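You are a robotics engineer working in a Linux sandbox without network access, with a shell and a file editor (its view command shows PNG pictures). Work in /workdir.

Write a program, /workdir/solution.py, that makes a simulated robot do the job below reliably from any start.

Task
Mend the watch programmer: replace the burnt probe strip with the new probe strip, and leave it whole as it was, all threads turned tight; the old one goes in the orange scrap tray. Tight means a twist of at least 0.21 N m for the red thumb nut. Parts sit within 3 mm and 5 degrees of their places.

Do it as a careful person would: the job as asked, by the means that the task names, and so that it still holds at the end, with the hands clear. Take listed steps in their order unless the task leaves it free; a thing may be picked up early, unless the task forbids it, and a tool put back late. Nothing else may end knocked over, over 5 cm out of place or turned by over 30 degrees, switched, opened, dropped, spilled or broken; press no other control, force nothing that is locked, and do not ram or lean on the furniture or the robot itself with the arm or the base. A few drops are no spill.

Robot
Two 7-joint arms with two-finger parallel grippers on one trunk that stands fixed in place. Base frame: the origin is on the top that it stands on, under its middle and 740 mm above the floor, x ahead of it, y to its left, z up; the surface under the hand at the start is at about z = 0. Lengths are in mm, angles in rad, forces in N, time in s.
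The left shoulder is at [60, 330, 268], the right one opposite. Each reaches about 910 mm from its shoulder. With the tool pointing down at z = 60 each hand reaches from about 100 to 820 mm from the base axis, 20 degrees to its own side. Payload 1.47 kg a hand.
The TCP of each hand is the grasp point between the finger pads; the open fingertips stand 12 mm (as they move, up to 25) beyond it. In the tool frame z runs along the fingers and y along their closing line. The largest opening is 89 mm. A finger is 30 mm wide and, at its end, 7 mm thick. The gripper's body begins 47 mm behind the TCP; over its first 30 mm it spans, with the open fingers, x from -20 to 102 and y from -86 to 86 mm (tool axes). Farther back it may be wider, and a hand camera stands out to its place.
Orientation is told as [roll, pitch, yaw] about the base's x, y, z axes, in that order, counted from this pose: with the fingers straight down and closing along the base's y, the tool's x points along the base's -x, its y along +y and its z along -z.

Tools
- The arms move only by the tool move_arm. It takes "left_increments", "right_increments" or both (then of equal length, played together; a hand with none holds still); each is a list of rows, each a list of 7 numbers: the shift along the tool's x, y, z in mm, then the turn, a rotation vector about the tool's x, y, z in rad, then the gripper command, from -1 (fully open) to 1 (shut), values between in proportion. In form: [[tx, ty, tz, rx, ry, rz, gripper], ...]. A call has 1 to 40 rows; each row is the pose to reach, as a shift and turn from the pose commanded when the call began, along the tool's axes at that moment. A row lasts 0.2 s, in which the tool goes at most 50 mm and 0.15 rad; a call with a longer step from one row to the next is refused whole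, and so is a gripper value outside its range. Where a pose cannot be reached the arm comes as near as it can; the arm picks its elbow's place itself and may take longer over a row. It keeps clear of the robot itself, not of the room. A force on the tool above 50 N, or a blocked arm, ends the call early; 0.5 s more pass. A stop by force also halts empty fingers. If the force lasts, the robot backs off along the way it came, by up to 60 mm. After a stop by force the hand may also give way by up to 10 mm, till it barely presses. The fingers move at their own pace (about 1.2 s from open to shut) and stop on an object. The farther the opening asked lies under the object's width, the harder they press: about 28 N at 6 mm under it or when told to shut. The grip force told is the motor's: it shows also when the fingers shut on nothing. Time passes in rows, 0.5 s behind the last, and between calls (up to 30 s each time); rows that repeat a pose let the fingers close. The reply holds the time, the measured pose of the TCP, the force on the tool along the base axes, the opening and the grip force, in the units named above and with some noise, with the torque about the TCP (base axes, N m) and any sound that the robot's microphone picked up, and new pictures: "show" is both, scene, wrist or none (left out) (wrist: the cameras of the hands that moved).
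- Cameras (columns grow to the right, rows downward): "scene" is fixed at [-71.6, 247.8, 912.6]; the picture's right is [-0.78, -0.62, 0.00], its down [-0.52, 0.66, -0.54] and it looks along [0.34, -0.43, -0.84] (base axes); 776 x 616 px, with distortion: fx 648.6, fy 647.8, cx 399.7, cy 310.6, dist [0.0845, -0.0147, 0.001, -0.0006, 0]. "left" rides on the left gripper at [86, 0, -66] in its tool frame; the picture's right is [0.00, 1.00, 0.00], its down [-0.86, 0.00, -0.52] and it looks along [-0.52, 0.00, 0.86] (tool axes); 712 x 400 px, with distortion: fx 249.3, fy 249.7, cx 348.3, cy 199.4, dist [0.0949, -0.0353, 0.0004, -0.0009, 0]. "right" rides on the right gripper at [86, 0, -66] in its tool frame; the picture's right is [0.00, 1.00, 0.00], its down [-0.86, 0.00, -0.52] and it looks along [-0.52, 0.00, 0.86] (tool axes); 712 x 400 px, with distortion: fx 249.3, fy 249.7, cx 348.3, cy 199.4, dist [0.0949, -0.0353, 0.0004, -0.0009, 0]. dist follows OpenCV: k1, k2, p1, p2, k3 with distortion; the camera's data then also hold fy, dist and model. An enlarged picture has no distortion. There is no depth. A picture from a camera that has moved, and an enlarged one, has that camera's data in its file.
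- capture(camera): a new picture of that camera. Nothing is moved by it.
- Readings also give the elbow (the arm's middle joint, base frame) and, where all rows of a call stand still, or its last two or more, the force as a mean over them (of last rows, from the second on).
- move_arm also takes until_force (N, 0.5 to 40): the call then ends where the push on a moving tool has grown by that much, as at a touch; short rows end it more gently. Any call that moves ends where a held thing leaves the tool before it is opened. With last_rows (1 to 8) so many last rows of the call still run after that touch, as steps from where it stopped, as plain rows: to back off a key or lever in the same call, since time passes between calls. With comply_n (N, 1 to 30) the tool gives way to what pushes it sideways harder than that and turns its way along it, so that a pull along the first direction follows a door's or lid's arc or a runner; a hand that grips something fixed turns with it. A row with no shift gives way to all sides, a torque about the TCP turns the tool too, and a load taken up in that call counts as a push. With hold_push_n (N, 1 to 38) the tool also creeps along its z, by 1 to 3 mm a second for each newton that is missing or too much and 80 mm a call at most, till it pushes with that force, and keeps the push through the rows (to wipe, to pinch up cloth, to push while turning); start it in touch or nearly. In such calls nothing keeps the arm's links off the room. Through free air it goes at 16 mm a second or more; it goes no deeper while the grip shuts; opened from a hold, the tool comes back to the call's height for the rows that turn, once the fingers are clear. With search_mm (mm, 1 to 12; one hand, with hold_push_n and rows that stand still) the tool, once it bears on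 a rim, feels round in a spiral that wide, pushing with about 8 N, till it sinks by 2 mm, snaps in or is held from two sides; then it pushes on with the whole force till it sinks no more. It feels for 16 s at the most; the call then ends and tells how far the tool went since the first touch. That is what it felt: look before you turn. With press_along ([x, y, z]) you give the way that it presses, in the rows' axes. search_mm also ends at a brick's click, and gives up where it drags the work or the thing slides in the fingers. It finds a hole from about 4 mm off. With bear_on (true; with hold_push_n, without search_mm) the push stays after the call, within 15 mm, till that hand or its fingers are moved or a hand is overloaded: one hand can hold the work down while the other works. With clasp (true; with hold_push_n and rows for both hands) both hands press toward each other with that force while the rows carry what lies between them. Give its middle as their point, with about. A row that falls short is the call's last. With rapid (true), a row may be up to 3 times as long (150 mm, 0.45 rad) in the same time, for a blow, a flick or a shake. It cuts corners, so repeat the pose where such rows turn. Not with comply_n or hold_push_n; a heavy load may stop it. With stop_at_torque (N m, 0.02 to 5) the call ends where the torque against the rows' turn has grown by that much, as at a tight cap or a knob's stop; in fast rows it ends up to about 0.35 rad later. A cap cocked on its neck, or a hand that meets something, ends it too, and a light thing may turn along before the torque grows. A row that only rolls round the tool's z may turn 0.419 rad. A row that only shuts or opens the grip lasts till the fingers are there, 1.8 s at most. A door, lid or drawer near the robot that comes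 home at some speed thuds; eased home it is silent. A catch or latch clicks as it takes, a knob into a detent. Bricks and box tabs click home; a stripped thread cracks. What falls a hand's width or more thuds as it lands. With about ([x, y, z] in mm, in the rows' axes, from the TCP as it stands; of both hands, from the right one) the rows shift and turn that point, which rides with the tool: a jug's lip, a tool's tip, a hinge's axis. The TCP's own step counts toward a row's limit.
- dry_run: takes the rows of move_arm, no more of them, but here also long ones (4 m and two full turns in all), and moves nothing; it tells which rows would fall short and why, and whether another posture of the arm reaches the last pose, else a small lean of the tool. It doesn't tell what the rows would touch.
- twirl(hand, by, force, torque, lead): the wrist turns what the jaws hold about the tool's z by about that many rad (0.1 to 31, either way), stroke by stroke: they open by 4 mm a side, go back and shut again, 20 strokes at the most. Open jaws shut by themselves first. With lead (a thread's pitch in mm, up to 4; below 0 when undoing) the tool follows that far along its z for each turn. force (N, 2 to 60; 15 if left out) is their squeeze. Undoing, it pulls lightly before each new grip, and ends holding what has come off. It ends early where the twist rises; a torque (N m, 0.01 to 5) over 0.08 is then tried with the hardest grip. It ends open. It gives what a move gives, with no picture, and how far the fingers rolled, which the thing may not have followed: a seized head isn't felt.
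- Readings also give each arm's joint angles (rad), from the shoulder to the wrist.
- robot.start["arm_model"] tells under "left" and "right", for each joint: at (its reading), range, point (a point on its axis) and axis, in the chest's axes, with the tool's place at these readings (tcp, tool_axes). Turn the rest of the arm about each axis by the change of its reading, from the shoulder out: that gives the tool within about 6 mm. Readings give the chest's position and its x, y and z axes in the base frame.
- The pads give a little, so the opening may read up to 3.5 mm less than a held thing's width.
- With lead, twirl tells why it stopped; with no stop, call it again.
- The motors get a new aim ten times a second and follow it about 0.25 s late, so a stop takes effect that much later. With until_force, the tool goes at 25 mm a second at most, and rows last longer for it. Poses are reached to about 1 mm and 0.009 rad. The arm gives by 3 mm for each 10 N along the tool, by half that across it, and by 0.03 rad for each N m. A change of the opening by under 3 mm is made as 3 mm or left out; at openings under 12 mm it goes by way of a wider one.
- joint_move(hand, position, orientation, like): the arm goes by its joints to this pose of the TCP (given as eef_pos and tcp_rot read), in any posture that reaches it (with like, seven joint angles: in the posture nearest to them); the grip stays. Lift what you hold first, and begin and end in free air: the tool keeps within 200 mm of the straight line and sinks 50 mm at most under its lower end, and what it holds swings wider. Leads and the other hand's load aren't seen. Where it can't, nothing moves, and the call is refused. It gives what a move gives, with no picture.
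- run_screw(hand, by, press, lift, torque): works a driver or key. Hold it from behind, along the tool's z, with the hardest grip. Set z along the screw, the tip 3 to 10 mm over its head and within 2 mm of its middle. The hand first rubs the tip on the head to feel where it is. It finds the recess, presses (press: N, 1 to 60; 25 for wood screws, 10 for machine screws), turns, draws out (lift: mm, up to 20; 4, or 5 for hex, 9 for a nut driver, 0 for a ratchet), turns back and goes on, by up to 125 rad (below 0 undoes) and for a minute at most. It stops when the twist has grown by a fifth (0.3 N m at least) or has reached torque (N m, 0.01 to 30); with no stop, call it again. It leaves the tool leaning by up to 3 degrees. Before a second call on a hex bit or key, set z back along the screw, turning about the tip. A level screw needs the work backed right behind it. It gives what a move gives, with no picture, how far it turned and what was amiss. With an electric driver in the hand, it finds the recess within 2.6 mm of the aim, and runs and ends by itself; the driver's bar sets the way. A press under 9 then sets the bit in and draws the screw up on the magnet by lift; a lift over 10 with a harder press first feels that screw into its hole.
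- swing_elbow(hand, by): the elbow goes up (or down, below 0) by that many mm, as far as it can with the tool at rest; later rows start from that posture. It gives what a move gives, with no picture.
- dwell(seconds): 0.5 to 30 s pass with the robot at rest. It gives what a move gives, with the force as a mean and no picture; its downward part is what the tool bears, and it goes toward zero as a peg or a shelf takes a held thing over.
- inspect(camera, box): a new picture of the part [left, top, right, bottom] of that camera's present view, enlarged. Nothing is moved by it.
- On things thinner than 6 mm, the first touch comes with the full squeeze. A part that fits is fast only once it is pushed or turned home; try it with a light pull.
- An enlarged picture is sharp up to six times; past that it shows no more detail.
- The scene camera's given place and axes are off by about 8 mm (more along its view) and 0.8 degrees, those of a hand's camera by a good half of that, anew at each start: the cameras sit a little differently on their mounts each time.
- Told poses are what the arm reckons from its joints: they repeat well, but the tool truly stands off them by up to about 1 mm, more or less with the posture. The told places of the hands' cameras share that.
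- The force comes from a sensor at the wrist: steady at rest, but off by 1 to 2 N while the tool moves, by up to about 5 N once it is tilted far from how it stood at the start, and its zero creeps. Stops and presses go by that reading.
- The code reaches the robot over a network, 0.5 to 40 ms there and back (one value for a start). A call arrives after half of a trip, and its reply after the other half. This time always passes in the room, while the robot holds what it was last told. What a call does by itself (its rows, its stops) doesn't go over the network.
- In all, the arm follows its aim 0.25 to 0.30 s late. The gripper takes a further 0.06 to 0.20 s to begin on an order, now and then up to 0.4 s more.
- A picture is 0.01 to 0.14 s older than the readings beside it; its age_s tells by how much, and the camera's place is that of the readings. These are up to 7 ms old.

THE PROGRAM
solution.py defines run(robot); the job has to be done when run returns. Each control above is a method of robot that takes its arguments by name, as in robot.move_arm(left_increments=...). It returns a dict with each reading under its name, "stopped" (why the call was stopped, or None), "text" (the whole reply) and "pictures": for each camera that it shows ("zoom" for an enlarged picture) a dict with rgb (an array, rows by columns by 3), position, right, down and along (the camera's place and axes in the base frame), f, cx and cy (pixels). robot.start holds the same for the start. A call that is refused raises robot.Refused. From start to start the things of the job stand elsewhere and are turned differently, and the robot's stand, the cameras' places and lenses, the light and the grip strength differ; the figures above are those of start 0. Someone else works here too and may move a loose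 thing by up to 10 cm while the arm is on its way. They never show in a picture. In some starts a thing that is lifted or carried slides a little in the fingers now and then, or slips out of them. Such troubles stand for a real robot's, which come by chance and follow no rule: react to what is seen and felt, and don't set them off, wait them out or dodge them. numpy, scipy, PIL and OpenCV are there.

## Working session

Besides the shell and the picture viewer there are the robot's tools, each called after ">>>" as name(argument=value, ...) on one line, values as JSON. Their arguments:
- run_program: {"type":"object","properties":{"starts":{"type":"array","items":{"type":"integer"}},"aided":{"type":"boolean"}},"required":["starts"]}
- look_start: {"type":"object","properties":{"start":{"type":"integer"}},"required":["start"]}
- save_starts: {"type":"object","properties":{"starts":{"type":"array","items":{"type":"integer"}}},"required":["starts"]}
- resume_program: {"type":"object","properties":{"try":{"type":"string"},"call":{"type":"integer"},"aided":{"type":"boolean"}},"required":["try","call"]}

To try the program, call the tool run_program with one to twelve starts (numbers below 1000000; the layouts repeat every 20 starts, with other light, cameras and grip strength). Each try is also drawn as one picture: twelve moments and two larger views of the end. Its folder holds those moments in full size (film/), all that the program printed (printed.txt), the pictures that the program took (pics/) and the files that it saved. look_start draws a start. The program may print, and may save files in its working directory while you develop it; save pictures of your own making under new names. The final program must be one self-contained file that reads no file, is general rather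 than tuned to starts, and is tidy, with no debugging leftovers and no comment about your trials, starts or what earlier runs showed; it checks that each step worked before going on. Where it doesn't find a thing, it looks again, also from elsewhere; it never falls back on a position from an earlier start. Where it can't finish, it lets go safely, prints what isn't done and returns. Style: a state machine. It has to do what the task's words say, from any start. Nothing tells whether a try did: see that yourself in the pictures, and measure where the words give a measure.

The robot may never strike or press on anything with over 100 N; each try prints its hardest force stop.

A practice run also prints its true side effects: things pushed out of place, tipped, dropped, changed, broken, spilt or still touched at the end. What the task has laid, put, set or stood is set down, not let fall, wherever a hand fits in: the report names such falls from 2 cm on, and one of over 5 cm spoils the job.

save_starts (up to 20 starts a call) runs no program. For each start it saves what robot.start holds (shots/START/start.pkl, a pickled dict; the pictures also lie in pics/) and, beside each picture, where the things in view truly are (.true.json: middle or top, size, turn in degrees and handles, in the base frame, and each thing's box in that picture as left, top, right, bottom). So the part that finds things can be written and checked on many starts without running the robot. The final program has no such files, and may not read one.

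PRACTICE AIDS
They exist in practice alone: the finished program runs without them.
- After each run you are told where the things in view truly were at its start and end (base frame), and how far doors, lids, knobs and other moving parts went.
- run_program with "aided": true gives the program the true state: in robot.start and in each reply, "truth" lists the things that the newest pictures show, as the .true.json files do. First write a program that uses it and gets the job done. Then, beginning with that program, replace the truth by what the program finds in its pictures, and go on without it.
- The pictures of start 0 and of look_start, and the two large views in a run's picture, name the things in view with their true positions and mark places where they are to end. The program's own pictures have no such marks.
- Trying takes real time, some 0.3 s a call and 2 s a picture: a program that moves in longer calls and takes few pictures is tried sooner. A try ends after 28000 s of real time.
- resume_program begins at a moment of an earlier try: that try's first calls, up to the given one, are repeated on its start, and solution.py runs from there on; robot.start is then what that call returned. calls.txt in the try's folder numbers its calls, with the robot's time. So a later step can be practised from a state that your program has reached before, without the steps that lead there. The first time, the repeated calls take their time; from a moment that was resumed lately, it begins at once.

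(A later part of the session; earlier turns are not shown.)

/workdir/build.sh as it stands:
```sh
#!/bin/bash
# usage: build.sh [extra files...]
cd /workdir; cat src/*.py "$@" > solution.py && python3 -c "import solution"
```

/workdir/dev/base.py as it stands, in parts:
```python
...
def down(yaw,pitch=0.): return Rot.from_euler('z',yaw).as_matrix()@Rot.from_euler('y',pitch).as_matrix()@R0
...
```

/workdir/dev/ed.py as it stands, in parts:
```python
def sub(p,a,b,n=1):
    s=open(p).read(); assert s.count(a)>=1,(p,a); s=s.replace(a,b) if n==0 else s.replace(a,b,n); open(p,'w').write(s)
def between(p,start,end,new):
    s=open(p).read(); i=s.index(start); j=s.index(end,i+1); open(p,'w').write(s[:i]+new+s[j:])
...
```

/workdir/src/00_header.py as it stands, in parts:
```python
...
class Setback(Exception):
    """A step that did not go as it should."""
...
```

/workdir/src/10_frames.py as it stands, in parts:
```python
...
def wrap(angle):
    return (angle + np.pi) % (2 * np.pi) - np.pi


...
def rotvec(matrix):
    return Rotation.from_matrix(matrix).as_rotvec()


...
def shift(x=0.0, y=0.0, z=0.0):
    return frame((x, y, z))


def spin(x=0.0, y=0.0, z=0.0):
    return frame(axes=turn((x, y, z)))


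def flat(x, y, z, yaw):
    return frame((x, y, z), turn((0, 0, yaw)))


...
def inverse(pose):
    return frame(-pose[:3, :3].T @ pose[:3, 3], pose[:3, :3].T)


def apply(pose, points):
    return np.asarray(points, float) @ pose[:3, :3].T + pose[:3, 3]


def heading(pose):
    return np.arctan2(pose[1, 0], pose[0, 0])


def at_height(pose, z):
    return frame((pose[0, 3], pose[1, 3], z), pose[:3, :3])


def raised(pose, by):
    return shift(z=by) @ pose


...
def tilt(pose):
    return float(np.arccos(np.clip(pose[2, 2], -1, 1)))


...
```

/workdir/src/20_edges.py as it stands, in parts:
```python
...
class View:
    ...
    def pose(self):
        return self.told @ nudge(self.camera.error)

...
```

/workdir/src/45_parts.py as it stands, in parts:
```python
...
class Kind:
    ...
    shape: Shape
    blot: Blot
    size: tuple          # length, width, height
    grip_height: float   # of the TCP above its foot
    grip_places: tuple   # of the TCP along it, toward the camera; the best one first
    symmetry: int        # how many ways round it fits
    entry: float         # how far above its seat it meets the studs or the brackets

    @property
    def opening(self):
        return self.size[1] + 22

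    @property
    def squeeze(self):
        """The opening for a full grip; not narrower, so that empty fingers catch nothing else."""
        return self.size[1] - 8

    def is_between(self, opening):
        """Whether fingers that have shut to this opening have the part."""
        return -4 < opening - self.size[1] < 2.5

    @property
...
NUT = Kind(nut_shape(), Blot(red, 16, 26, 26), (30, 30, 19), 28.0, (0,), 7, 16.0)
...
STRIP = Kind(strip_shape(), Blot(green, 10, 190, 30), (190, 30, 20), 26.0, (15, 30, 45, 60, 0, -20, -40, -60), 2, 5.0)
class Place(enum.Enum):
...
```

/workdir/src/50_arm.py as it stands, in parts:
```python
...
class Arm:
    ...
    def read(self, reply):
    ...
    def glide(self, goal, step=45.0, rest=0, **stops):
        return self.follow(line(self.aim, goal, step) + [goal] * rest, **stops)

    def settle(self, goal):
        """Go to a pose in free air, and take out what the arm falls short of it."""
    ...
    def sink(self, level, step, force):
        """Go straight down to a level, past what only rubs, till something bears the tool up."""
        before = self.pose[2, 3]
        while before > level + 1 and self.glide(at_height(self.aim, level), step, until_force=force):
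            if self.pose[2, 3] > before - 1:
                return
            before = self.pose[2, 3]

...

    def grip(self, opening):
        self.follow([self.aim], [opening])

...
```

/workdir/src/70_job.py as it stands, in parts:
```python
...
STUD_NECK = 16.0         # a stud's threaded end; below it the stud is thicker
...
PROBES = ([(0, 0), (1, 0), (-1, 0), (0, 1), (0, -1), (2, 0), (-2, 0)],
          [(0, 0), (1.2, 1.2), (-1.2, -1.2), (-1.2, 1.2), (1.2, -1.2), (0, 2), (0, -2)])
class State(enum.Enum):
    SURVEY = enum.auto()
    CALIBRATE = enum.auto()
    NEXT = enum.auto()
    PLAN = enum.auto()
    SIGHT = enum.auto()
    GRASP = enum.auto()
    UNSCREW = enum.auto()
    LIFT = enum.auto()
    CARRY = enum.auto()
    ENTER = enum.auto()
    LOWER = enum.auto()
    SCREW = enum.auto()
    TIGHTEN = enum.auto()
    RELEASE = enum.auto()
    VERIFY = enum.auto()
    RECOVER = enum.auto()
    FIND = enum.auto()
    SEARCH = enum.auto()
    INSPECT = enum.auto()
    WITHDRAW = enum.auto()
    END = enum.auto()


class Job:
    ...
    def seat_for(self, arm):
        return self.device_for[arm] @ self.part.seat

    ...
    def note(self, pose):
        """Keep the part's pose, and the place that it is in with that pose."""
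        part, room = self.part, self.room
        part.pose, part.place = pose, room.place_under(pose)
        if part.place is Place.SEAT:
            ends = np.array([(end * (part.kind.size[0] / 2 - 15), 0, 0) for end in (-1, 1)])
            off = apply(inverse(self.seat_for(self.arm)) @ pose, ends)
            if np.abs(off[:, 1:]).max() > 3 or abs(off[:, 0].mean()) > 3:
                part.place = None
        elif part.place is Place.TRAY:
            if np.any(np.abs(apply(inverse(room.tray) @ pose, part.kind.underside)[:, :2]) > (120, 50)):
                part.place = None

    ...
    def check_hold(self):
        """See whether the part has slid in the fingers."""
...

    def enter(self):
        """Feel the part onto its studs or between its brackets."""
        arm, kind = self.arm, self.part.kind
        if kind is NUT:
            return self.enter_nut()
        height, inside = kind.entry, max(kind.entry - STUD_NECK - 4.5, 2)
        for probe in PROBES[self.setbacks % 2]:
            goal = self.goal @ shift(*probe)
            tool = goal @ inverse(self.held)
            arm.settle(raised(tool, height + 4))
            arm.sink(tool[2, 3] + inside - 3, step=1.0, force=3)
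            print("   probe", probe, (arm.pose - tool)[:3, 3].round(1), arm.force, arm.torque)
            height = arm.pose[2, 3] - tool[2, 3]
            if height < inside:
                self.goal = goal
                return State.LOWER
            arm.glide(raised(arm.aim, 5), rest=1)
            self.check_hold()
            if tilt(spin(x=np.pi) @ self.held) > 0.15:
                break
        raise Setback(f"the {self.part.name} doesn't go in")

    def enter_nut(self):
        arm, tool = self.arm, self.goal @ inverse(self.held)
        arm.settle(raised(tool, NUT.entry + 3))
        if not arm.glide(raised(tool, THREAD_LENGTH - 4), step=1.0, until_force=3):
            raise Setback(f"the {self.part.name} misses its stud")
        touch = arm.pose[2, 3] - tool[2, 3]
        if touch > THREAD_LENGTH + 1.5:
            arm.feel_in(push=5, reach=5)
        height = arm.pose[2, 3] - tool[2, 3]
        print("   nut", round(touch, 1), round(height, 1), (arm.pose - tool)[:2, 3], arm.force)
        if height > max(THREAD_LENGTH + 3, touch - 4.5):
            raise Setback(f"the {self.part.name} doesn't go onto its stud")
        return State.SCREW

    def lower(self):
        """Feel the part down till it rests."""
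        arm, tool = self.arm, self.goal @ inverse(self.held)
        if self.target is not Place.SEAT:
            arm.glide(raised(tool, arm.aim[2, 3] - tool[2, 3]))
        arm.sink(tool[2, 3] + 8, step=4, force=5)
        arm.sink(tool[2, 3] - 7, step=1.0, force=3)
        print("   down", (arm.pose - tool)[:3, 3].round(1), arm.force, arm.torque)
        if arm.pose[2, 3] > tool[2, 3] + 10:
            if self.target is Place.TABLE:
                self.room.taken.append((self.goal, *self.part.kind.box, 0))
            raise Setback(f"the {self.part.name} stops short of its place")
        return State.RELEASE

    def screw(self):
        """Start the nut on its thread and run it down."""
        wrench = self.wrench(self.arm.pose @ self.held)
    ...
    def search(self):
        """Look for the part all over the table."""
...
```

```bash
cd /workdir && cat dev/debug.py dev/st.py dev/peek.py dev/ed.py dev/sm.sh; ls; ls tries* 2>/dev/null | tail -20
```

```text
# ======== development wrapper
import pickle, io, time
np.set_printoptions(precision=2, suppress=True, linewidth=200)
RESUME = None
STOP = None
class Counting:
    def __init__(s, r): s.__dict__.update(r=r, n=0, clock=0, truth=[], last=None)
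    def __getattr__(s, k):
        v = getattr(s.r, k)
        if k in ("start", "Refused"): return v
        def f(**kw):
            s.n += 1
            rep = v(**kw); s.clock = rep.get("clock", s.clock)
            if rep.get("truth"):
                for t in rep["truth"]:
                    if t["name"] in ("leaflet", "orange scrap tray") and "centre" in t:
                        o = s.__dict__.setdefault("was", {}).get(t["name"], t["centre"]); s.was[t["name"]] = t["centre"]
                        if np.linalg.norm(np.subtract(o, t["centre"])) > 3: print("   !! MOVED", s.n, t["name"], o, t["centre"])
                s.truth = rep["truth"]
            t = rep.get("text", "")
            for l in t.split("\n"):
                if "sound" in l or "out of reach" in l or ("fall short" in l): print("   !!", s.n, l[:170])
            if rep.get("stopped") and "as was asked" not in rep["stopped"]: print("   !!", s.n, rep["stopped"][:150])
            return rep
        return f
_fit = fit
def fit(kind, guess, views, spans, freedom):
    p, sh = _fit(kind, guess, views, spans, freedom)
    d = inverse(guess) @ p
    print("   fit %.2f" % sh, d[:3, 3].round(1), (1000 * rotvec(d[:3, :3])).round().astype(int), "at", p[:3, 3].round(1))
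    return p, sh
_cal = calibrate
def calibrate(views, guess, camera):
    p, sh = _cal(views, guess, camera)
    print("   cal %.2f n=%d" % (sh, len(views)), camera.error[:3], (1000 * camera.error[3:]).round(), p[:2, 3], "%.4f" % heading(p))
    return p, sh
_tighten = Wrench.turn
def _turn(self, angle, step=0.4, **stops):
    r0 = self.arm.roll(self.arm.aim); s = _tighten(self, angle, step, **stops)
    LOG.append(f"{self.arm.roll(self.arm.aim) - r0:.2f}:{self.arm.torque[2]:.2f}:{np.linalg.norm(self.arm.force[:2]):.0f}" if abs(angle) > 0.06 else f"{self.arm.torque[2]:.2f}")
    return s
LOG = []
Wrench.turn = _turn
_ch = Job.check_hold
def _check(self):
    h0 = self.held.copy()
    try: _ch(self)
    finally:
        d = inverse(h0) @ self.held; p = self.arm.pose @ self.held
        c = apply(p, (0, 0, {BAR: 9, PLATE: 5.7, STRIP: 10, NUT: 9.5}[self.part.kind]))
        t = true_of(self, self.part.name.replace("left ", "").replace("right ", ""), c)
        s = f"   hold d {d[:3, 3].round(1)} {(1000 * rotvec(d[:3, :3])).round().astype(int)}"
        if t: s += f" | true-est {((np.array(t['centre']) - c) @ self.arm.pose[:3, :3]).round(1)} span {t['foot_top_z'][1] - t['foot_top_z'][0]:.0f} est tilt {1000 * tilt(p):.0f}"
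        print(s)
Job.check_hold = _check
KINDS = dict(NUT=NUT, BAR=BAR, PLATE=PLATE, STRIP=STRIP)
def run(robot):
    import sys, traceback
    out = sys.stdout; sys.stdout = open("log.txt", "w", buffering=1)
    try: _run(robot)
    except Exception: traceback.print_exc(file=sys.stdout)
    finally:
        sys.stdout.close(); sys.stdout = out
        L = [l.strip()[:110] for l in open("log.txt") if any(k in l for k in ("Setback", "MOVED", "Error", "SUMMARY"))]
        print("\n".join(L if len(L) < 9 else L[:6] + [f"... {len(L)}"] + L[-2:]))
def _run(robot):
    R = Counting(robot)
    class P(pickle.Pickler):
        def persistent_id(s, o):
            if o is R: return "R"
            if isinstance(o, Kind): return [k for k, v in KINDS.items() if v is o][0]
            if isinstance(o, enum.Enum): return type(o).__name__ + "." + o.name
            if isinstance(o, View): return "None"
            if isinstance(o, type) and o.__module__ == Job.__module__: return o.__name__
    class U(pickle.Unpickler):
        def persistent_load(s, k): return R if k == "R" else eval(k)
    saved = {}
    if RESUME:
        job, state = U(io.BytesIO(pickle.load(open(f"/workdir/runs/{RESUME[0]}/states.pkl", "rb"))[RESUME[1]])).load()
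        R.n = RESUME[1]
        if "prepare" in globals(): state = prepare(job, state) or state
    else:
        job, state = Job(R), State.SURVEY
    try:
        while state is not State.END:
            b = io.BytesIO(); P(b).dump((job, state)); saved[R.n] = b.getvalue()
            extra = ""
            if state is State.SIGHT:
                extra = f"{job.arm.side} tool {inverse(job.held)[:2, 3].round()} roll {job.arm.roll(job.pose_for(job.arm) @ inverse(job.held)):.1f} -> {job.target.name} {job.goal[:2, 3].round()} {np.degrees(heading(job.goal)):.0f} roll {job.arm.roll(job.goal @ inverse(job.held)):.1f}"
            if state not in (State.NEXT, State.PLAN): print(f"[{R.n} {R.clock:.0f}s] {state.name} {job.part.name if job.part and state is State.SIGHT else ''} {extra}")
            if STOP and STOP(job, state): break
            state = job.advance(state)
            if LOG: print("   turns", " ".join(LOG)); LOG.clear()
        print("SUMMARY calls", R.n, "clock", round(R.clock), "left", [str(s) for s in job.steps][:1])
    finally:
        pickle.dump(saved, open("states.pkl", "wb"))
def true_of(job, name, near):
    c=[t for t in job.robot.truth if name in t["name"] and "centre" in t]
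    return min(c,key=lambda t:np.linalg.norm(np.array(t["centre"])-near)) if c else None
import sys,glob,re,numpy as np
np.set_printoptions(precision=1,suppress=True)
for d in sorted(glob.glob(f'/workdir/runs/{sys.argv[1]}_start*'),key=lambda d:int(d.split('start')[1])):
    part=side=None; B={}; ev=[]
    for l in open(d+'/log.txt'):
        m=re.search(r'SIGHT (.*?) (left|right) tool',l)
        if m: part,side=m.group(1).split()[-1],m.group(2)
        m=re.search(r'true-est \[(.*?)\]',l)
        if m: B.setdefault(side[0]+':'+part,[]).append(np.array(m.group(1).split(),float))
        m=re.search(r'probe \(.*\) \[(.*?)\]',l)
        if m: ev.append(f'{part[0]}{float(m.group(1).split()[2]):.0f}')
        m=re.search(r'   nut (\S+) (\S+)',l)
        if m: ev.append(f'n{float(m.group(1)):.0f}')
        m=re.search(r'stands (\S+) N',l)
        if m: ev.append(m.group(1))
    print(d.split('start')[1],' '.join(ev),'|',' '.join(f'{k}{np.median(v,0)}' for k,v in B.items()))
"""Offline access to a run: job states, pictures, overlays."""
import glob, io, json, pickle, sys, types
for _f in sorted(glob.glob('/workdir/src/*.py')): exec(open(_f).read())
np.set_printoptions(precision=2,suppress=True,linewidth=180)
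def loadpic(path):
    p=json.load(open(path.replace('.png','.json'))); p['rgb']=cv2.imread(path)[...,::-1].copy(); return p
def overlay(view,items,sc=1):
    im=cv2.resize(view.rgb.astype('u1')[...,::-1],None,fx=sc,fy=sc,interpolation=cv2.INTER_CUBIC)
    for shape,pose in items:
        s=Scan(view,shape,pose,1)
        if s.count:
            for u in s.origin: cv2.circle(im,tuple(np.rint(((u+.5)*sc-.5)*16).astype(int)),16,(0,255,255),-1,cv2.LINE_AA,4)
    return im
def tile(ims,cols,out='/workdir/m0.png'):
    h=max(i.shape[0] for i in ims); w=max(i.shape[1] for i in ims)
    W=np.zeros((h*((len(ims)+cols-1)//cols),w*cols,3),'u1')
    for k,i in enumerate(ims): W[k//cols*h:k//cols*h+i.shape[0],k%cols*w:k%cols*w+i.shape[1]]=i
    cv2.imwrite(out,W)
def ortho(view,pose,xr,yr,z,res):
    X,Y=np.meshgrid(np.arange(xr[0],xr[1],res),np.arange(yr[1],yr[0],-res))
    return view.sample(view.rgb,view.project(apply(pose,np.dstack([X,Y,X*0+z])))).astype('u1')[...,::-1].copy()
def states(run): return pickle.load(open(f'/workdir/runs/{run}/states.pkl','rb'))
def job_at(run,n):
    st=states(run); n=max(k for k in st if k<=n)
    class U(pickle.Unpickler):
        def persistent_load(s,k): return None if k=='R' else eval(k,globals())
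        def find_class(s,m,name): return globals()[name] if name in globals() and not m.startswith('numpy') else super().find_class(m,name)
    return U(io.BytesIO(st[n])).load()[0]
def view_of(run,name,job,width=None):
    side=name.split('_')[1]
    arm=[a for a in job.arms if a.side==side]
    v=View(loadpic(f'/workdir/runs/{run}/pics/{name}.png'), arm[0].camera if arm else job.scene_camera)
    if arm:
        axes=np.column_stack([(0,1,0),(-.857,0,-.516),(-.516,0,.857)])
        v.tool=v.told@inverse(frame((86,0,-66),turn(rotvec(axes))))
        if width:
            a=types.SimpleNamespace(width=width,pose=v.tool); v.blinds=Arm.fingers(a)
    return v
def picmap(run):
    calls=[l.split() for l in open(f'/workdir/runs/{run}/calls.txt')]
    caps=[int(c[0]) for c in calls if c[-1]=='capture']
    fs=[f.split('/')[-1][:-4] for f in sorted(glob.glob(f'/workdir/runs/{run}/pics/*.png'),key=lambda f:int(f.split('/')[-1].split('_')[0])) if '/000_' not in f]
    assert len(caps)==len(fs),(len(caps),len(fs))
    return dict(zip(caps,fs))
def held_view(run,c,m):
    job=job_at(run,c); arm=job.arm
    v=View(loadpic(f'/workdir/runs/{run}/pics/{m[c]}.png'),arm.camera,arm.fingers()); return job,v
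import re
def state_list(run): return [(int(a),b) for a,b in re.findall(r'^\[(\d+) \d+s\] (\w+)',open(f'/workdir/runs/{run}/log.txt').read(),re.M)]
def sub(p,a,b,n=1):
    s=open(p).read(); assert s.count(a)>=1,(p,a); s=s.replace(a,b) if n==0 else s.replace(a,b,n); open(p,'w').write(s)
def between(p,start,end,new):
    s=open(p).read(); i=s.index(start); j=s.index(end,i+1); open(p,'w').write(s[:i]+new+s[j:])
J='/workdir/src/70_job.py'; A='/workdir/src/50_arm.py'; W='/workdir/src/55_wrench.py'; G='/workdir/src/60_planning.py'; P='/workdir/src/45_parts.py'; S='/workdir/src/30_shapes.py'; C='/workdir/src/40_colours.py'; E='/workdir/src/20_edges.py'; F='/workdir/src/10_frames.py'; H='/workdir/src/00_header.py'; D='/workdir/dev/debug.py'
#!/bin/bash
# summary of runs: dev/sm.sh 027
for d in /workdir/runs/$1_start*; do echo "== $(basename $d)"; grep -E "Setback|MOVED|sound|Traceback|Error|SUMMARY|left the tool|passed its limit|doesn't look" $d/log.txt | cut -c1-${2:-130} | head -${3:-14}; done
build.sh
dev
m0.png
m1.png
pics
runs
shots
solution.py
src
start0
tab.py
```

```bash
cd /workdir && grep -n -E "probe|hold d|ENTER|SIGHT|near|cal " runs/029_start18/log.txt | cut -c1-190 | sed -n 1,110p; python3 dev/st.py 029; python3 dev/st.py 028; python3 dev/st.py 027
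```

```text
3:   cal 0.72 n=4 [ 3.64  2.94 -5.1 ] [-1.  0.  9.] [330.41  45.6 ] -1.5679
4:   near [ 4.07  1.86 -4.51] [-6. -1. 10.] [330.46  45.62] -1.5700626188675513
5:   cal 0.71 n=4 [ 1.69 -0.46  4.18] [ 4. -4. -1.] [330.38  45.42] -1.5657
6:   near [ 3.04 -1.53  4.93] [-1. -9.  4.] [329.99  45.51] -1.5707899371673928
7:[39 70s] SIGHT left thumb nut left tool [ 0. -0.] roll -1.8 -> TABLE [192.  48.] 0 roll 0.4
16:   hold d [-0.3  0.4 -0.4] [0 0 0] | true-est [-1.   0.   0.8] span 19 est tilt 6
19:   hold d [-0.1  0.1 -0. ] [0 0 0] | true-est [-0.8  0.4  0.6] span 20 est tilt 8
26:[88 181s] SIGHT right thumb nut left tool [ 0. -0.] roll -1.8 -> TABLE [192. -48.] -21 roll -0.3
35:   hold d [-0.   0.  -0.7] [0 0 0] | true-est [-2.7 -0.2  1.2] span 19 est tilt 7
38:   hold d [-0.1  0.3 -0.1] [0 0 0] | true-est [-0.2  0.3  1.1] span 20 est tilt 5
45:[134 293s] SIGHT clamp bar left tool [30. -0.] roll -0.7 -> TABLE [299. 469.] -45 roll -1.2
51:   hold d [-0.2 -0.  -0.8] [ 0 11  0] | true-est [ 1.1  0.3 -0.3] span 19 est tilt 3
53:   hold d [ 0.1  0.  -0.3] [ 0 -3 -1] | true-est [ 1.1 -0.6 -1.3] span 20 est tilt 6
60:[156 321s] SIGHT nest plate left tool [28. -0.] roll -0.7 -> TABLE [ 172. -140.] -45 roll 0.5
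67:   hold d [-0.2  0.  -0.1] [0 1 0] | true-est [ 1.   0.7 -0.1] span 13 est tilt 2
70:   hold d [-0.1 -0.   0.1] [0 1 1] | true-est [-0.3  1.5  0.1] span 13 est tilt 5
77:[178 350s] SIGHT burnt probe strip right tool [-15.   0.] roll 0.6 -> TRAY [ 380. -276.] -90 roll 1.4
84:   hold d [-0.  -0.  -0.2] [0 3 1] | true-est [ 0.2 -0.2 -0.4] span 19 est tilt 6
88:   hold d [-0.1  0.  -1.1] [ 0 11 -1] | true-est [-0.  -0.1 -1.7] span 20 est tilt 13
95:Done: burnt probe strip in the scrap tray.
96:[203 383s] SIGHT new probe strip left tool [60.  0.] roll 0.7 -> SEAT [330.  46.] -90 roll -0.7
104:   hold d [-0.2  0.  -0.1] [0 3 0] | true-est [0.5 0.4 0. ] span 20 est tilt 4
107:   hold d [ 0.2 -0.5  0.3] [ 0 -4  3] | true-est [1.1 0.  0.1] span 22 est tilt 14
108:[221 408s] ENTER  
109:   probe (0, 0) [-0.4 -0.3  0.2] [0.9 0.3 0.2] [-0.13  0.11  0.01]
115:Done: new probe strip on the programmer.
116:[232 420s] SIGHT nest plate left tool [28. -0.] roll 0.5 -> SEAT [330.  46.] -90 roll -0.7
124:   hold d [0. 0. 0.] [0 0 0] | true-est [-0.2  1.5 -0.2] span 12 est tilt 4
127:   hold d [-0.  -0.  -0.2] [ 0 -1  0] | true-est [ 1.3  0.6 -0.3] span 13 est tilt 3
128:[247 436s] ENTER  
129:   probe (0, 0) [-0.4 -0.3 37. ] [ 0.6 -0.1 -2.3] [-0.05  0.05  0.02]
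131:   hold d [-0.1 -0.   0.1] [0 2 0] | true-est [ 1.2  0.3 -0.4] span 12 est tilt 9
132:   probe (1, 0) [-0.2  0.2 37.2] [ 0.2  0.8 -2.3] [-0.1   0.05  0.02]
134:   hold d [-0.  -0.  -0.1] [ 0 -2  0] | true-est [ 1.   0.5 -0.3] span 12 est tilt 1
135:   probe (-1, 0) [-0.3 -0.3 35.2] [ 0.6  0.  -2.4] [-0.07  0.07  0.01]
137:   hold d [0.1 0.  0.2] [0 7 0] | true-est [1.1 0.5 0.1] span 14 est tilt 8
138:   probe (0, 1) [-0.  -0.7 38.8] [-0.5  1.  -2.3] [-0.12  0.02  0.03]
140:   hold d [-0.  0.  0.] [0 0 0] | true-est [ 1.   0.5 -0.8] span 13 est tilt 9
141:   probe (0, -1) [-0.   0.3 36.3] [ 1.9 -0.4 -2.5] [-0.07  0.05  0.01]
143:   hold d [ 0.1 -0.  -0.1] [ 0 -5  0] | true-est [ 1.   0.3 -0.6] span 13 est tilt 8
144:   probe (2, 0) [ 0.1  1.1 38.1] [ 0.4  0.2 -2.2] [-0.07  0.06  0.02]
146:   hold d [-0.1  0.  -0.1] [ 0 -1  0] | true-est [ 1.2  0.9 -0.6] span 14 est tilt 8
147:   probe (-2, 0) [-0.  -0.8 41.8] [ 0.9 -3.6 -3. ] [-0.17  0.06  0.03]
149:   hold d [ 0.1 -0.   0. ] [0 0 0] | true-est [ 0.9  0.2 -0.3] span 14 est tilt 11
150:Setback in ENTER: the nest plate doesn't go in
154:   hold d [0.1 0.  0. ] [0 0 0] | true-est [ 1.   0.4 -0.4] span 12 est tilt 2
157:   hold d [-0.   0.   0.1] [0 1 0] | true-est [-0.6  0.9 -0.4] span 13 est tilt 4
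163:[305 498s] SIGHT nest plate left tool [28. -0.] roll 0.5 -> SEAT [330.  46.] -90 roll -0.7
171:   hold d [ 0.  0. -0.] [0 0 0] | true-est [-0.3  0.9 -0.5] span 12 est tilt 7
174:   hold d [ 0.  -0.  -0.1] [ 0 -1  0] | true-est [ 1.2  0.2 -0.7] span 13 est tilt 4
175:[320 512s] ENTER  
176:   probe (0, 0) [-0.  -0.6 29.7] [ 0.7  0.2 -2.5] [-0.08  0.09  0.02]
183:[333 532s] SIGHT clamp bar left tool [30. -0.] roll -1.2 -> SEAT [330.  46.] -90 roll -0.7
190:   hold d [ 0.   0.  -0.1] [0 0 0] | true-est [0.8 0.1 0.3] span 18 est tilt 6
192:   hold d [-0.1  0.  -0.2] [0 4 0] | true-est [ 1.   0.2 -0.5] span 18 est tilt 4
193:[348 552s] ENTER  
194:   probe (0, 0) [0.4 0.  3.4] [ 0.5  0.1 -2.2] [-0.08  0.07  0.03]
201:[359 568s] SIGHT left thumb nut left tool [ 0. -0.] roll -1.3 -> SEAT [330. 161.] -148 roll 1.8
209:   hold d [ 0.   0.  -0.1] [0 0 0] | true-est [ 0.4 -0.5  0.3] span 19 est tilt 7
212:   hold d [ 0.2  0.2 -0.4] [0 0 0] | true-est [-0.3 -0.1 -0.6] span 20 est tilt 4
213:[375 593s] ENTER  
221:[406 674s] SIGHT right thumb nut left tool [ 0. -0.] roll -1.1 -> SEAT [331. -69.] 163 roll 1.8
229:   hold d [ 0.1  0.2 -0.2] [0 0 0] | true-est [0.7 0.2 0.1] span 20 est tilt 3
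232:   hold d [ 0.1  0.3 -0.3] [0 0 0] | true-est [-0.9 -0.  -0.5] span 19 est tilt 3
233:[422 698s] ENTER  
241:[453 779s] SIGHT right thumb nut left tool [ 0. -0.] roll 1.8 -> SEAT [331. -69.] -90 roll 1.8
252:[471 807s] SIGHT left thumb nut left tool [ 0. -0.] roll 1.8 -> SEAT [330. 161.] -90 roll 1.8
263:[488 833s] SIGHT right thumb nut left tool [ 0. -0.] roll 1.8 -> SEAT [331. -69.] -90 roll 1.8
275:[530 875s] SIGHT left thumb nut left tool [ 0. -0.] roll 1.8 -> SEAT [330. 161.] -90 roll 1.8
1 s0 p30 b3 n7 n7 0.37 0.43 | r:nut[-0.1 -0.1 -0.1] l:bar[ 1.4  0.3 -0.3] l:plate[ 0.8  0.  -0.2] r:strip[ 1.3 -0.4  0.1] l:strip[1.6 0.2 0.6] l:nut[ 0.2 -0.  -0.5]
18 s0 p37 p37 p35 p39 p36 p38 p42 p30 b3 n7 n7 0.36 0.37 | l:nut[-0.6  0.   0.4] l:bar[ 1.1  0.2 -0.4] l:plate[ 1.   0.5 -0.4] r:strip[ 0.1 -0.2 -1.1] l:strip[0.8 0.2 0.1]
11 s3 s1 p38 b12 b13 n6 n6 0.36 0.37 | r:nut[-0.5  0.2  0.9] r:bar[-1.4 -0.3  0.8] r:plate[-1.2 -0.4  0.3] r:strip[-1.4 -0.1  0.6]Traceback (most recent call last):
  File "/workdir/dev/st.py", line 5, in <module>
    for l in open(d+'/log.txt'):
             ~~~~^^^^^^^^^^^^^^
FileNotFoundError: [Errno 2] No such file or directory: '/workdir/runs/027_start1/log.txt'
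```

```bash
cd /workdir && cat shots/18/pics/*scene.true.json 2>/dev/null | head -c 3500 || ls shots/18 shots/18/*; ls runs | tr '\n' ' '; ls runs/029_start18 | head -20
```

```text
{"time_s": 0.0, "things": [{"name": "new probe strip", "centre": [219.0, 302.0, 10.0], "size": [190.0, 30.0, 20.0], "yaw": -135.0, "tilt": 0, "foot_top_z": [0.0, 20.0], "box": [120, 509, 277, 570]}, {"name": "nest plate", "centre": [330.0, 45.0, 53.0], "size": [256.0, 54.0, 12.0], "yaw": -90.0, "tilt": 0, "foot_top_z": [47.0, 58.0], "box": [232, 289, 421, 419]}, {"name": "clamp bar", "centre": [330.0, 45.0, 75.0], "size": [256.0, 24.0, 18.0], "yaw": -90.0, "tilt": 0, "foot_top_z": [66.0, 84.0], "box": [236, 294, 414, 403]}, {"name": "blue watch module", "centre": [330.0, 120.0, 60.0], "size": [33.0, 39.0, 11.0], "yaw": -90.0, "tilt": 0, "foot_top_z": [55.0, 66.0], "box": [265, 364, 295, 394]}, {"name": "blue watch module", "centre": [330.0, 70.0, 60.0], "size": [33.0, 39.0, 11.0], "yaw": -90.0, "tilt": 0, "foot_top_z": [55.0, 66.0], "box": [296, 341, 328, 374]}, {"name": "blue watch module", "centre": [330.0, 20.0, 60.0], "size": [33.0, 39.0, 11.0], "yaw": -90.0, "tilt": 0, "foot_top_z": [55.0, 66.0], "box": [332, 322, 361, 354]}, {"name": "blue watch module", "centre": [330.0, -30.0, 60.0], "size": [33.0, 39.0, 11.0], "yaw": -90.0, "tilt": 0, "foot_top_z": [55.0, 66.0], "box": [362, 303, 392, 335]}, {"name": "red thumb nut", "centre": [330.0, 160.0, 93.0], "size": [30.0, 30.0, 19.0], "yaw": -90.0, "tilt": 0, "foot_top_z": [84.0, 103.0], "box": [233, 372, 258, 398]}, {"name": "red thumb nut", "centre": [330.0, -70.0, 93.0], "size": [30.0, 30.0, 19.0], "yaw": -90.0, "tilt": 0, "foot_top_z": [84.0, 103.0], "box": [390, 280, 413, 305]}, {"name": "orange scrap tray", "top": [380.0, -275.0, 4.0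], "size": [226.0, 86.0], "yaw": -90.0}, {"name": "leaflet", "centre": [493.0, 93.0, 133.0], "size": [420.0, 193.0, 265.0], "yaw": -92.0, "tilt": 0, "foot_top_z": [0.0, 265.0], "box": [81, 77, 404, 419]}, {"name": "orange scrap tray", "centre": [380.0, -275.0, 17.0], "size": [260.0, 120.0, 34.0], "yaw": -90.0, "tilt": 0, "foot_top_z": [0.0, 34.0], "box": [409, 148, 591, 286]}]}002_start1 003_start1 004_start1 005_start1 006_start1 007_start1 008_start1 009_start1 010_start1 011_start11 011_start18 011_start3 012_start0 012_start1 012_start10 012_start11 012_start2 012_start3 012_start4 012_start5 012_start6 012_start7 012_start8 012_start9 013_start12 013_start13 013_start14 013_start15 013_start16 013_start17 013_start18 013_start19 014_start0 014_start5 015_start0 016_start0 017_start0 018_start0 019_start0 020_start0 021_start0 022_start0 023_start0 024_start0 025_start0 026_start0 026_start11 026_start18 026_start5 027_start1 027_start11 027_start18 027_start2 027_start3 027_start4 028_start11 029_start1 029_start18 calls.txt
film
film.png
log.txt
pics
printed.txt
solution.py
states.pkl
```

```bash
cd /workdir && cat > /tmp/e.py <<'EOF'
exec(open('/workdir/dev/ed.py').read())
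between(J,'    def enter(self):','    def enter_nut(self):','''    def enter(self):
        """Feel the part onto the ends of its studs or between its brackets."""
        arm, kind = self.arm, self.part.kind
        if kind is NUT:
            return self.enter_nut()
        height, inside = kind.entry, max(kind.entry - 9, 2)
        for probe in PROBES[self.setbacks % 2]:
            goal = self.goal @ shift(*probe)
            tool = goal @ inverse(self.held)
            arm.settle(raised(tool, height + 4))
            arm.sink(tool[2, 3] + inside - 3, step=1.0, force=3)
            print("   probe", probe, (arm.pose - tool)[:3, 3].round(1), arm.force, arm.torque)
            height = arm.pose[2, 3] - tool[2, 3]
            if height < inside:
                self.goal = goal
                return State.LOWER if kind is STRIP else State.CENTRE
            arm.glide(raised(arm.aim, 5), rest=1)
            self.check_hold()
            if tilt(spin(x=np.pi) @ self.held) > 0.15:
                break
        raise Setback(f"the {self.part.name} doesn't go in")

    def centre(self):
        """The studs are thicker below their ends, so feel out the middle of the play before going down."""
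        arm = self.arm
        level, neck = arm.aim[2, 3], (self.goal @ inverse(self.held))[2, 3] + self.part.kind.entry - STUD_NECK
        for _ in range(3):
            middle = arm.feel_play(at_height(arm.aim, level), reach=3.2)
            print("   centre", (inverse(self.goal) @ middle @ self.held)[:2, 3], wrap(heading(middle @ self.held) - heading(self.goal)) * 1000)
            arm.settle(middle)
            self.goal = at_height(middle @ self.held, self.goal[2, 3])
            arm.sink(neck - 7, step=1.0, force=3)
            print("   neck", round(arm.pose[2, 3] - neck, 1))
            if arm.pose[2, 3] < neck - 4.5:
                return State.LOWER
        raise Setback(f"the {self.part.name} doesn't go down its studs")

''')
sub(J,"    ENTER = enum.auto()\n","    ENTER = enum.auto()\n    CENTRE = enum.auto()\n")
sub(A,'''    def grip(self, opening):''','''    def feel_play(self, start, reach):
        """Lean the held thing to four sides against what it sits in. Gives the pose in the middle of its play."""
        middle = start
        for way in (shift(x=reach), shift(y=reach)):
            ends = []
            for side in (way, inverse(way)):
                self.glide(middle @ side, step=reach, rest=1)
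                ends.append(inverse(middle) @ self.pose)
                print("   lean", ends[-1][:3, 3], (1000 * rotvec(ends[-1][:3, :3])).round(), self.force, self.torque)
            middle = middle @ flat(*np.mean(ends, 0)[:2, 3], 0, np.mean([heading(end) for end in ends]))
        return middle

    def grip(self, opening):''')
EOF
python3 /tmp/e.py && cat > /tmp/r.py <<'EOF'
RESUME=("029_start18",247)
STOP=lambda job,state: state is State.SIGHT and job.part.kind is NUT
EOF
./build.sh dev/debug.py /tmp/r.py && sed -n 245,249p runs/029_start18/calls.txt
```

```text
245 431.9 s capture
246 435.7 s move_arm
247 435.7 s capture
248 436.7 s move_arm
249 437.6 s move_arm
```

>>> resume_program(try="029_start18", call=247, aided=true)

```text
start 18: the program ran to its end; ended at 508 s after 57 calls; force stops 0; side effects: none; picture: runs/030_start18/film.png
truly, at the start (base frame, mm): new probe strip middle [219.0, 302.0, 10.0], turned -135.0 degrees; nest plate middle [330.0, 45.0, 53.0], turned -90.0 degrees; clamp bar middle [330.0, 45.0, 75.0], turned -90.0 degrees; blue watch module middle [330.0, 120.0, 60.0], turned -90.0 degrees; blue watch module middle [330.0, 70.0, 60.0], turned -90.0 degrees; blue watch module middle [330.0, 20.0, 60.0], turned -90.0 degrees; blue watch module middle [330.0, -30.0, 60.0], turned -90.0 degrees; red thumb nut middle [330.0, 160.0, 93.0], turned -90.0 degrees; red thumb nut middle [330.0, -70.0, 93.0], turned -90.0 degrees; orange scrap tray top [380.0, -275.0, 4.0], turned -90.0 degrees; leaflet middle [493.0, 93.0, 133.0], turned -92.0 degrees; orange scrap tray middle [380.0, -275.0, 17.0], turned -90.0 degrees
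truly, at the end (base frame, mm): nest plate middle [330.0, 45.0, 53.0], turned -90.0 degrees; clamp bar middle [330.0, 44.0, 75.0], turned -90.0 degrees; blue watch module middle [330.0, 120.0, 61.0], turned -90.0 degrees; blue watch module middle [330.0, 70.0, 61.0], turned -90.0 degrees; blue watch module middle [331.0, 20.0, 61.0], turned -90.0 degrees; blue watch module middle [331.0, -30.0, 61.0], turned -90.0 degrees; red thumb nut middle [191.0, 49.0, 10.0], turned -102.0 degrees; red thumb nut middle [192.0, -47.0, 10.0], turned -120.0 degrees; burnt probe strip middle [379.0, -274.0, 14.0], turned -90.0 degrees; orange scrap tray top [380.0, -275.0, 4.0], turned -90.0 degrees; leaflet middle [493.0, 93.0, 133.0], turned -92.0 degrees; orange scrap tray middle [380.0, -275.0, 17.0], turned -90.0 degrees
Setback in VERIFY: the clamp bar isn't seen on the programmer
SUMMARY calls 304 clock 508 left ['left thumb nut on the programmer']
```

```bash
cd /workdir && cut -c1-170 runs/030_start18/log.txt
```

```text
[247 0s] ENTER  
   probe (0, 0) [-0.4 -0.2 41.6] [ 0.7  0.1 -2.4] [-0.07  0.08  0.02]
[251 442s] CENTRE  
   lean [0.82 0.45 0.09] [-2. -0.  6.] [ 0.8  3.3 -2.8] [-0.03  0.06  0.05]
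   lean [-1.38  0.25 -1.61] [ 2. 11.  7.] [-0.2 -3.9 -2.9] [-0.25  0.05  0.06]
   lean [-1.    0.81 -1.61] [ 3.  6. -7.] [ 5.   0.9 -1.8] [-0.14  0.05  0.17]
   lean [-0.41 -1.2   0.19] [-3.  4. -6.] [-2.5  0.2 -2.8] [-0.14  0.11  0.43]
   centre [-0.98 -0.15] 0.3054717952606367
   neck -6.9
[259 453s] LOWER  
   down [-0.  -1.  -0.1] [ 0.7  0.  -2.3] [-0.07  0.08  0.01]
[262 459s] RELEASE  
[264 462s] VERIFY  
   fit 0.78 [ 0.4  0.4 -0.2] [-8  3  0] at [330.7  46.2  46.8]
Done: nest plate on the programmer.
[267 463s] SIGHT clamp bar left tool [30. -0.] roll -1.2 -> SEAT [330.  46.] -90 roll -0.7
   fit 0.83 [-0.3 -0.1  0. ] [ 0  0 -1] at [297.7 468.6   0. ]
   fit 0.67 [ 0.4 -0.1 -0. ] [0 0 6] at [292.2 474.1  -0. ]
[269 468s] GRASP  
   fit 0.82 [ 0.4 -0.1 -0. ] [0 0 1] at [298.  468.3  -0. ]
   fit 0.93 [ 0.1 -0.1  0. ] [ 0  0 -1] at [297.7 468.5  -0. ]
[278 476s] LIFT  
   hold d [-0.1 -0.  -0. ] [0 1 0] | true-est [ 1.2 -0.8 -0.7] span 19 est tilt 8
[280 477s] CARRY  
   hold d [-0.1  0.  -0.1] [0 6 0] | true-est [ 1.6  0.4 -0.5] span 20 est tilt 10
[282 483s] ENTER  
   probe (0, 0) [ 0.1  0.  15.2] [ 0.8  0.5 -1.8] [-0.11  0.11  0.01]
[286 489s] CENTRE  
   lean [0.17 0.16 0.65] [ 0. -0. -1.] [ 1.2  6.5 -0.4] [-0.02  0.06 -0.09]
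   lean [-2.03  0.16 -0.56] [0. 5. 0.] [ 0.1 -2.6 -2.6] [-0.12  0.05  0.06]
   lean [-0.9   1.1  -0.36] [ 7.  2. -2.] [ 6.3 -0.5 -3.1] [-0.08 -0.02  0.02]
   lean [ 0.2  -1.2  -0.15] [-4. -2. -2.] [-3.3 -0.2 -1.4] [-0.05  0.17  0.16]
   centre [-1.28 -0.16] 1.8330523627123618
   neck -6.6
[292 498s] LOWER  
   down [-0.  -1.  -0.1] [ 0.9  0.3 -1.9] [-0.07  0.09 -0.01]
[294 501s] RELEASE  
[296 504s] VERIFY  
   fit 0.89 [ 1.1 -0.  -1.8] [-1 12 -1] at [330.3  45.8  64.2]
Setback in VERIFY: the clamp bar isn't seen on the programmer
[299 505s] RECOVER  
[301 507s] FIND  
   fit 0.79 [-0.2 -1.2  0.7] [10 16  6] at [329.3  45.8  66.7]
Done: clamp bar on the programmer.
[304 508s] SIGHT left thumb nut left tool [ 0. -0.] roll -1.3 -> SEAT [330. 161.] -148 roll 1.8
SUMMARY calls 304 clock 508 left ['left thumb nut on the programmer']
```

```bash
cd /workdir && cat > /tmp/e.py <<'EOF'
exec(open('/workdir/dev/ed.py').read())
sub(J,'''            ends = np.array([(end * (part.kind.size[0] / 2 - 15), 0, 0) for end in (-1, 1)])
            off = apply(inverse(self.seat_for(self.arm)) @ pose, ends)
            if np.abs(off[:, 1:]).max() > 3 or abs(off[:, 0].mean()) > 3:
''','''            off = apply(inverse(self.seat_for(self.arm)) @ pose, part.kind.ends)
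            print("   off", off.round(1).tolist())
            if max(abs(off[:, 0].mean()), *np.abs(off[:, 1])) > 3 or off[:, 2].max() > 4:
''')
sub(P,'''    @property
    def underside(self):''','''    @property
    def ends(self):
        return np.array([(end * (self.size[0] / 2 - 15), 0, 0) for end in (-1, 1)])

    @property
    def underside(self):''')
sub(J,'''            raise Setback(f"the {self.part.name} stops short of its place")
''','''            raise Setback(f"the {self.part.name} stops short of its place")
        if self.target is Place.SEAT:
            self.check_hold()
            print("   ends", apply(inverse(self.goal) @ arm.pose @ self.held, self.part.kind.ends)[:, 2])
''')
sub(A,'''                print("   lean", ends[-1][:3, 3], (1000 * rotvec(ends[-1][:3, :3])).round(), self.force, self.torque)
''','')
s=open('/workdir/dev/st.py').read()
s=s.replace("        m=re.search(r'   nut ","        m=re.search(r'centre \\[(.*?)\\] (\\S+)',l)\n        if m: ev.append('c(%.1f,%.1f,%.0f)'%(*map(float,m.group(1).split()),float(m.group(2))))\n        m=re.search(r'neck (\\S+)',l)\n        if m and float(m.group(1))>-4.5: ev.append('NECK'+m.group(1))\n        m=re.search(r'   ends \\[(.*?)\\]',l)\n        if m: ev.append('e(%.1f,%.1f)'%tuple(map(float,m.group(1).split())))\n        m=re.search(r'   nut ")
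s=s.replace(""",'|',' '.join(f'{k}{np.median(v,0)}' for k,v in B.items()))""",")")
open('/workdir/dev/st.py','w').write(s)
EOF
python3 /tmp/e.py && ./build.sh dev/debug.py && python3 dev/st.py 030
```

```text
Traceback (most recent call last):
  File "/workdir/dev/st.py", line 11, in <module>
    if m: ev.append(f'{part[0]}{float(m.group(1).split()[2]):.0f}')
                       ~~~~^^^
TypeError: 'NoneType' object is not subscriptable
```

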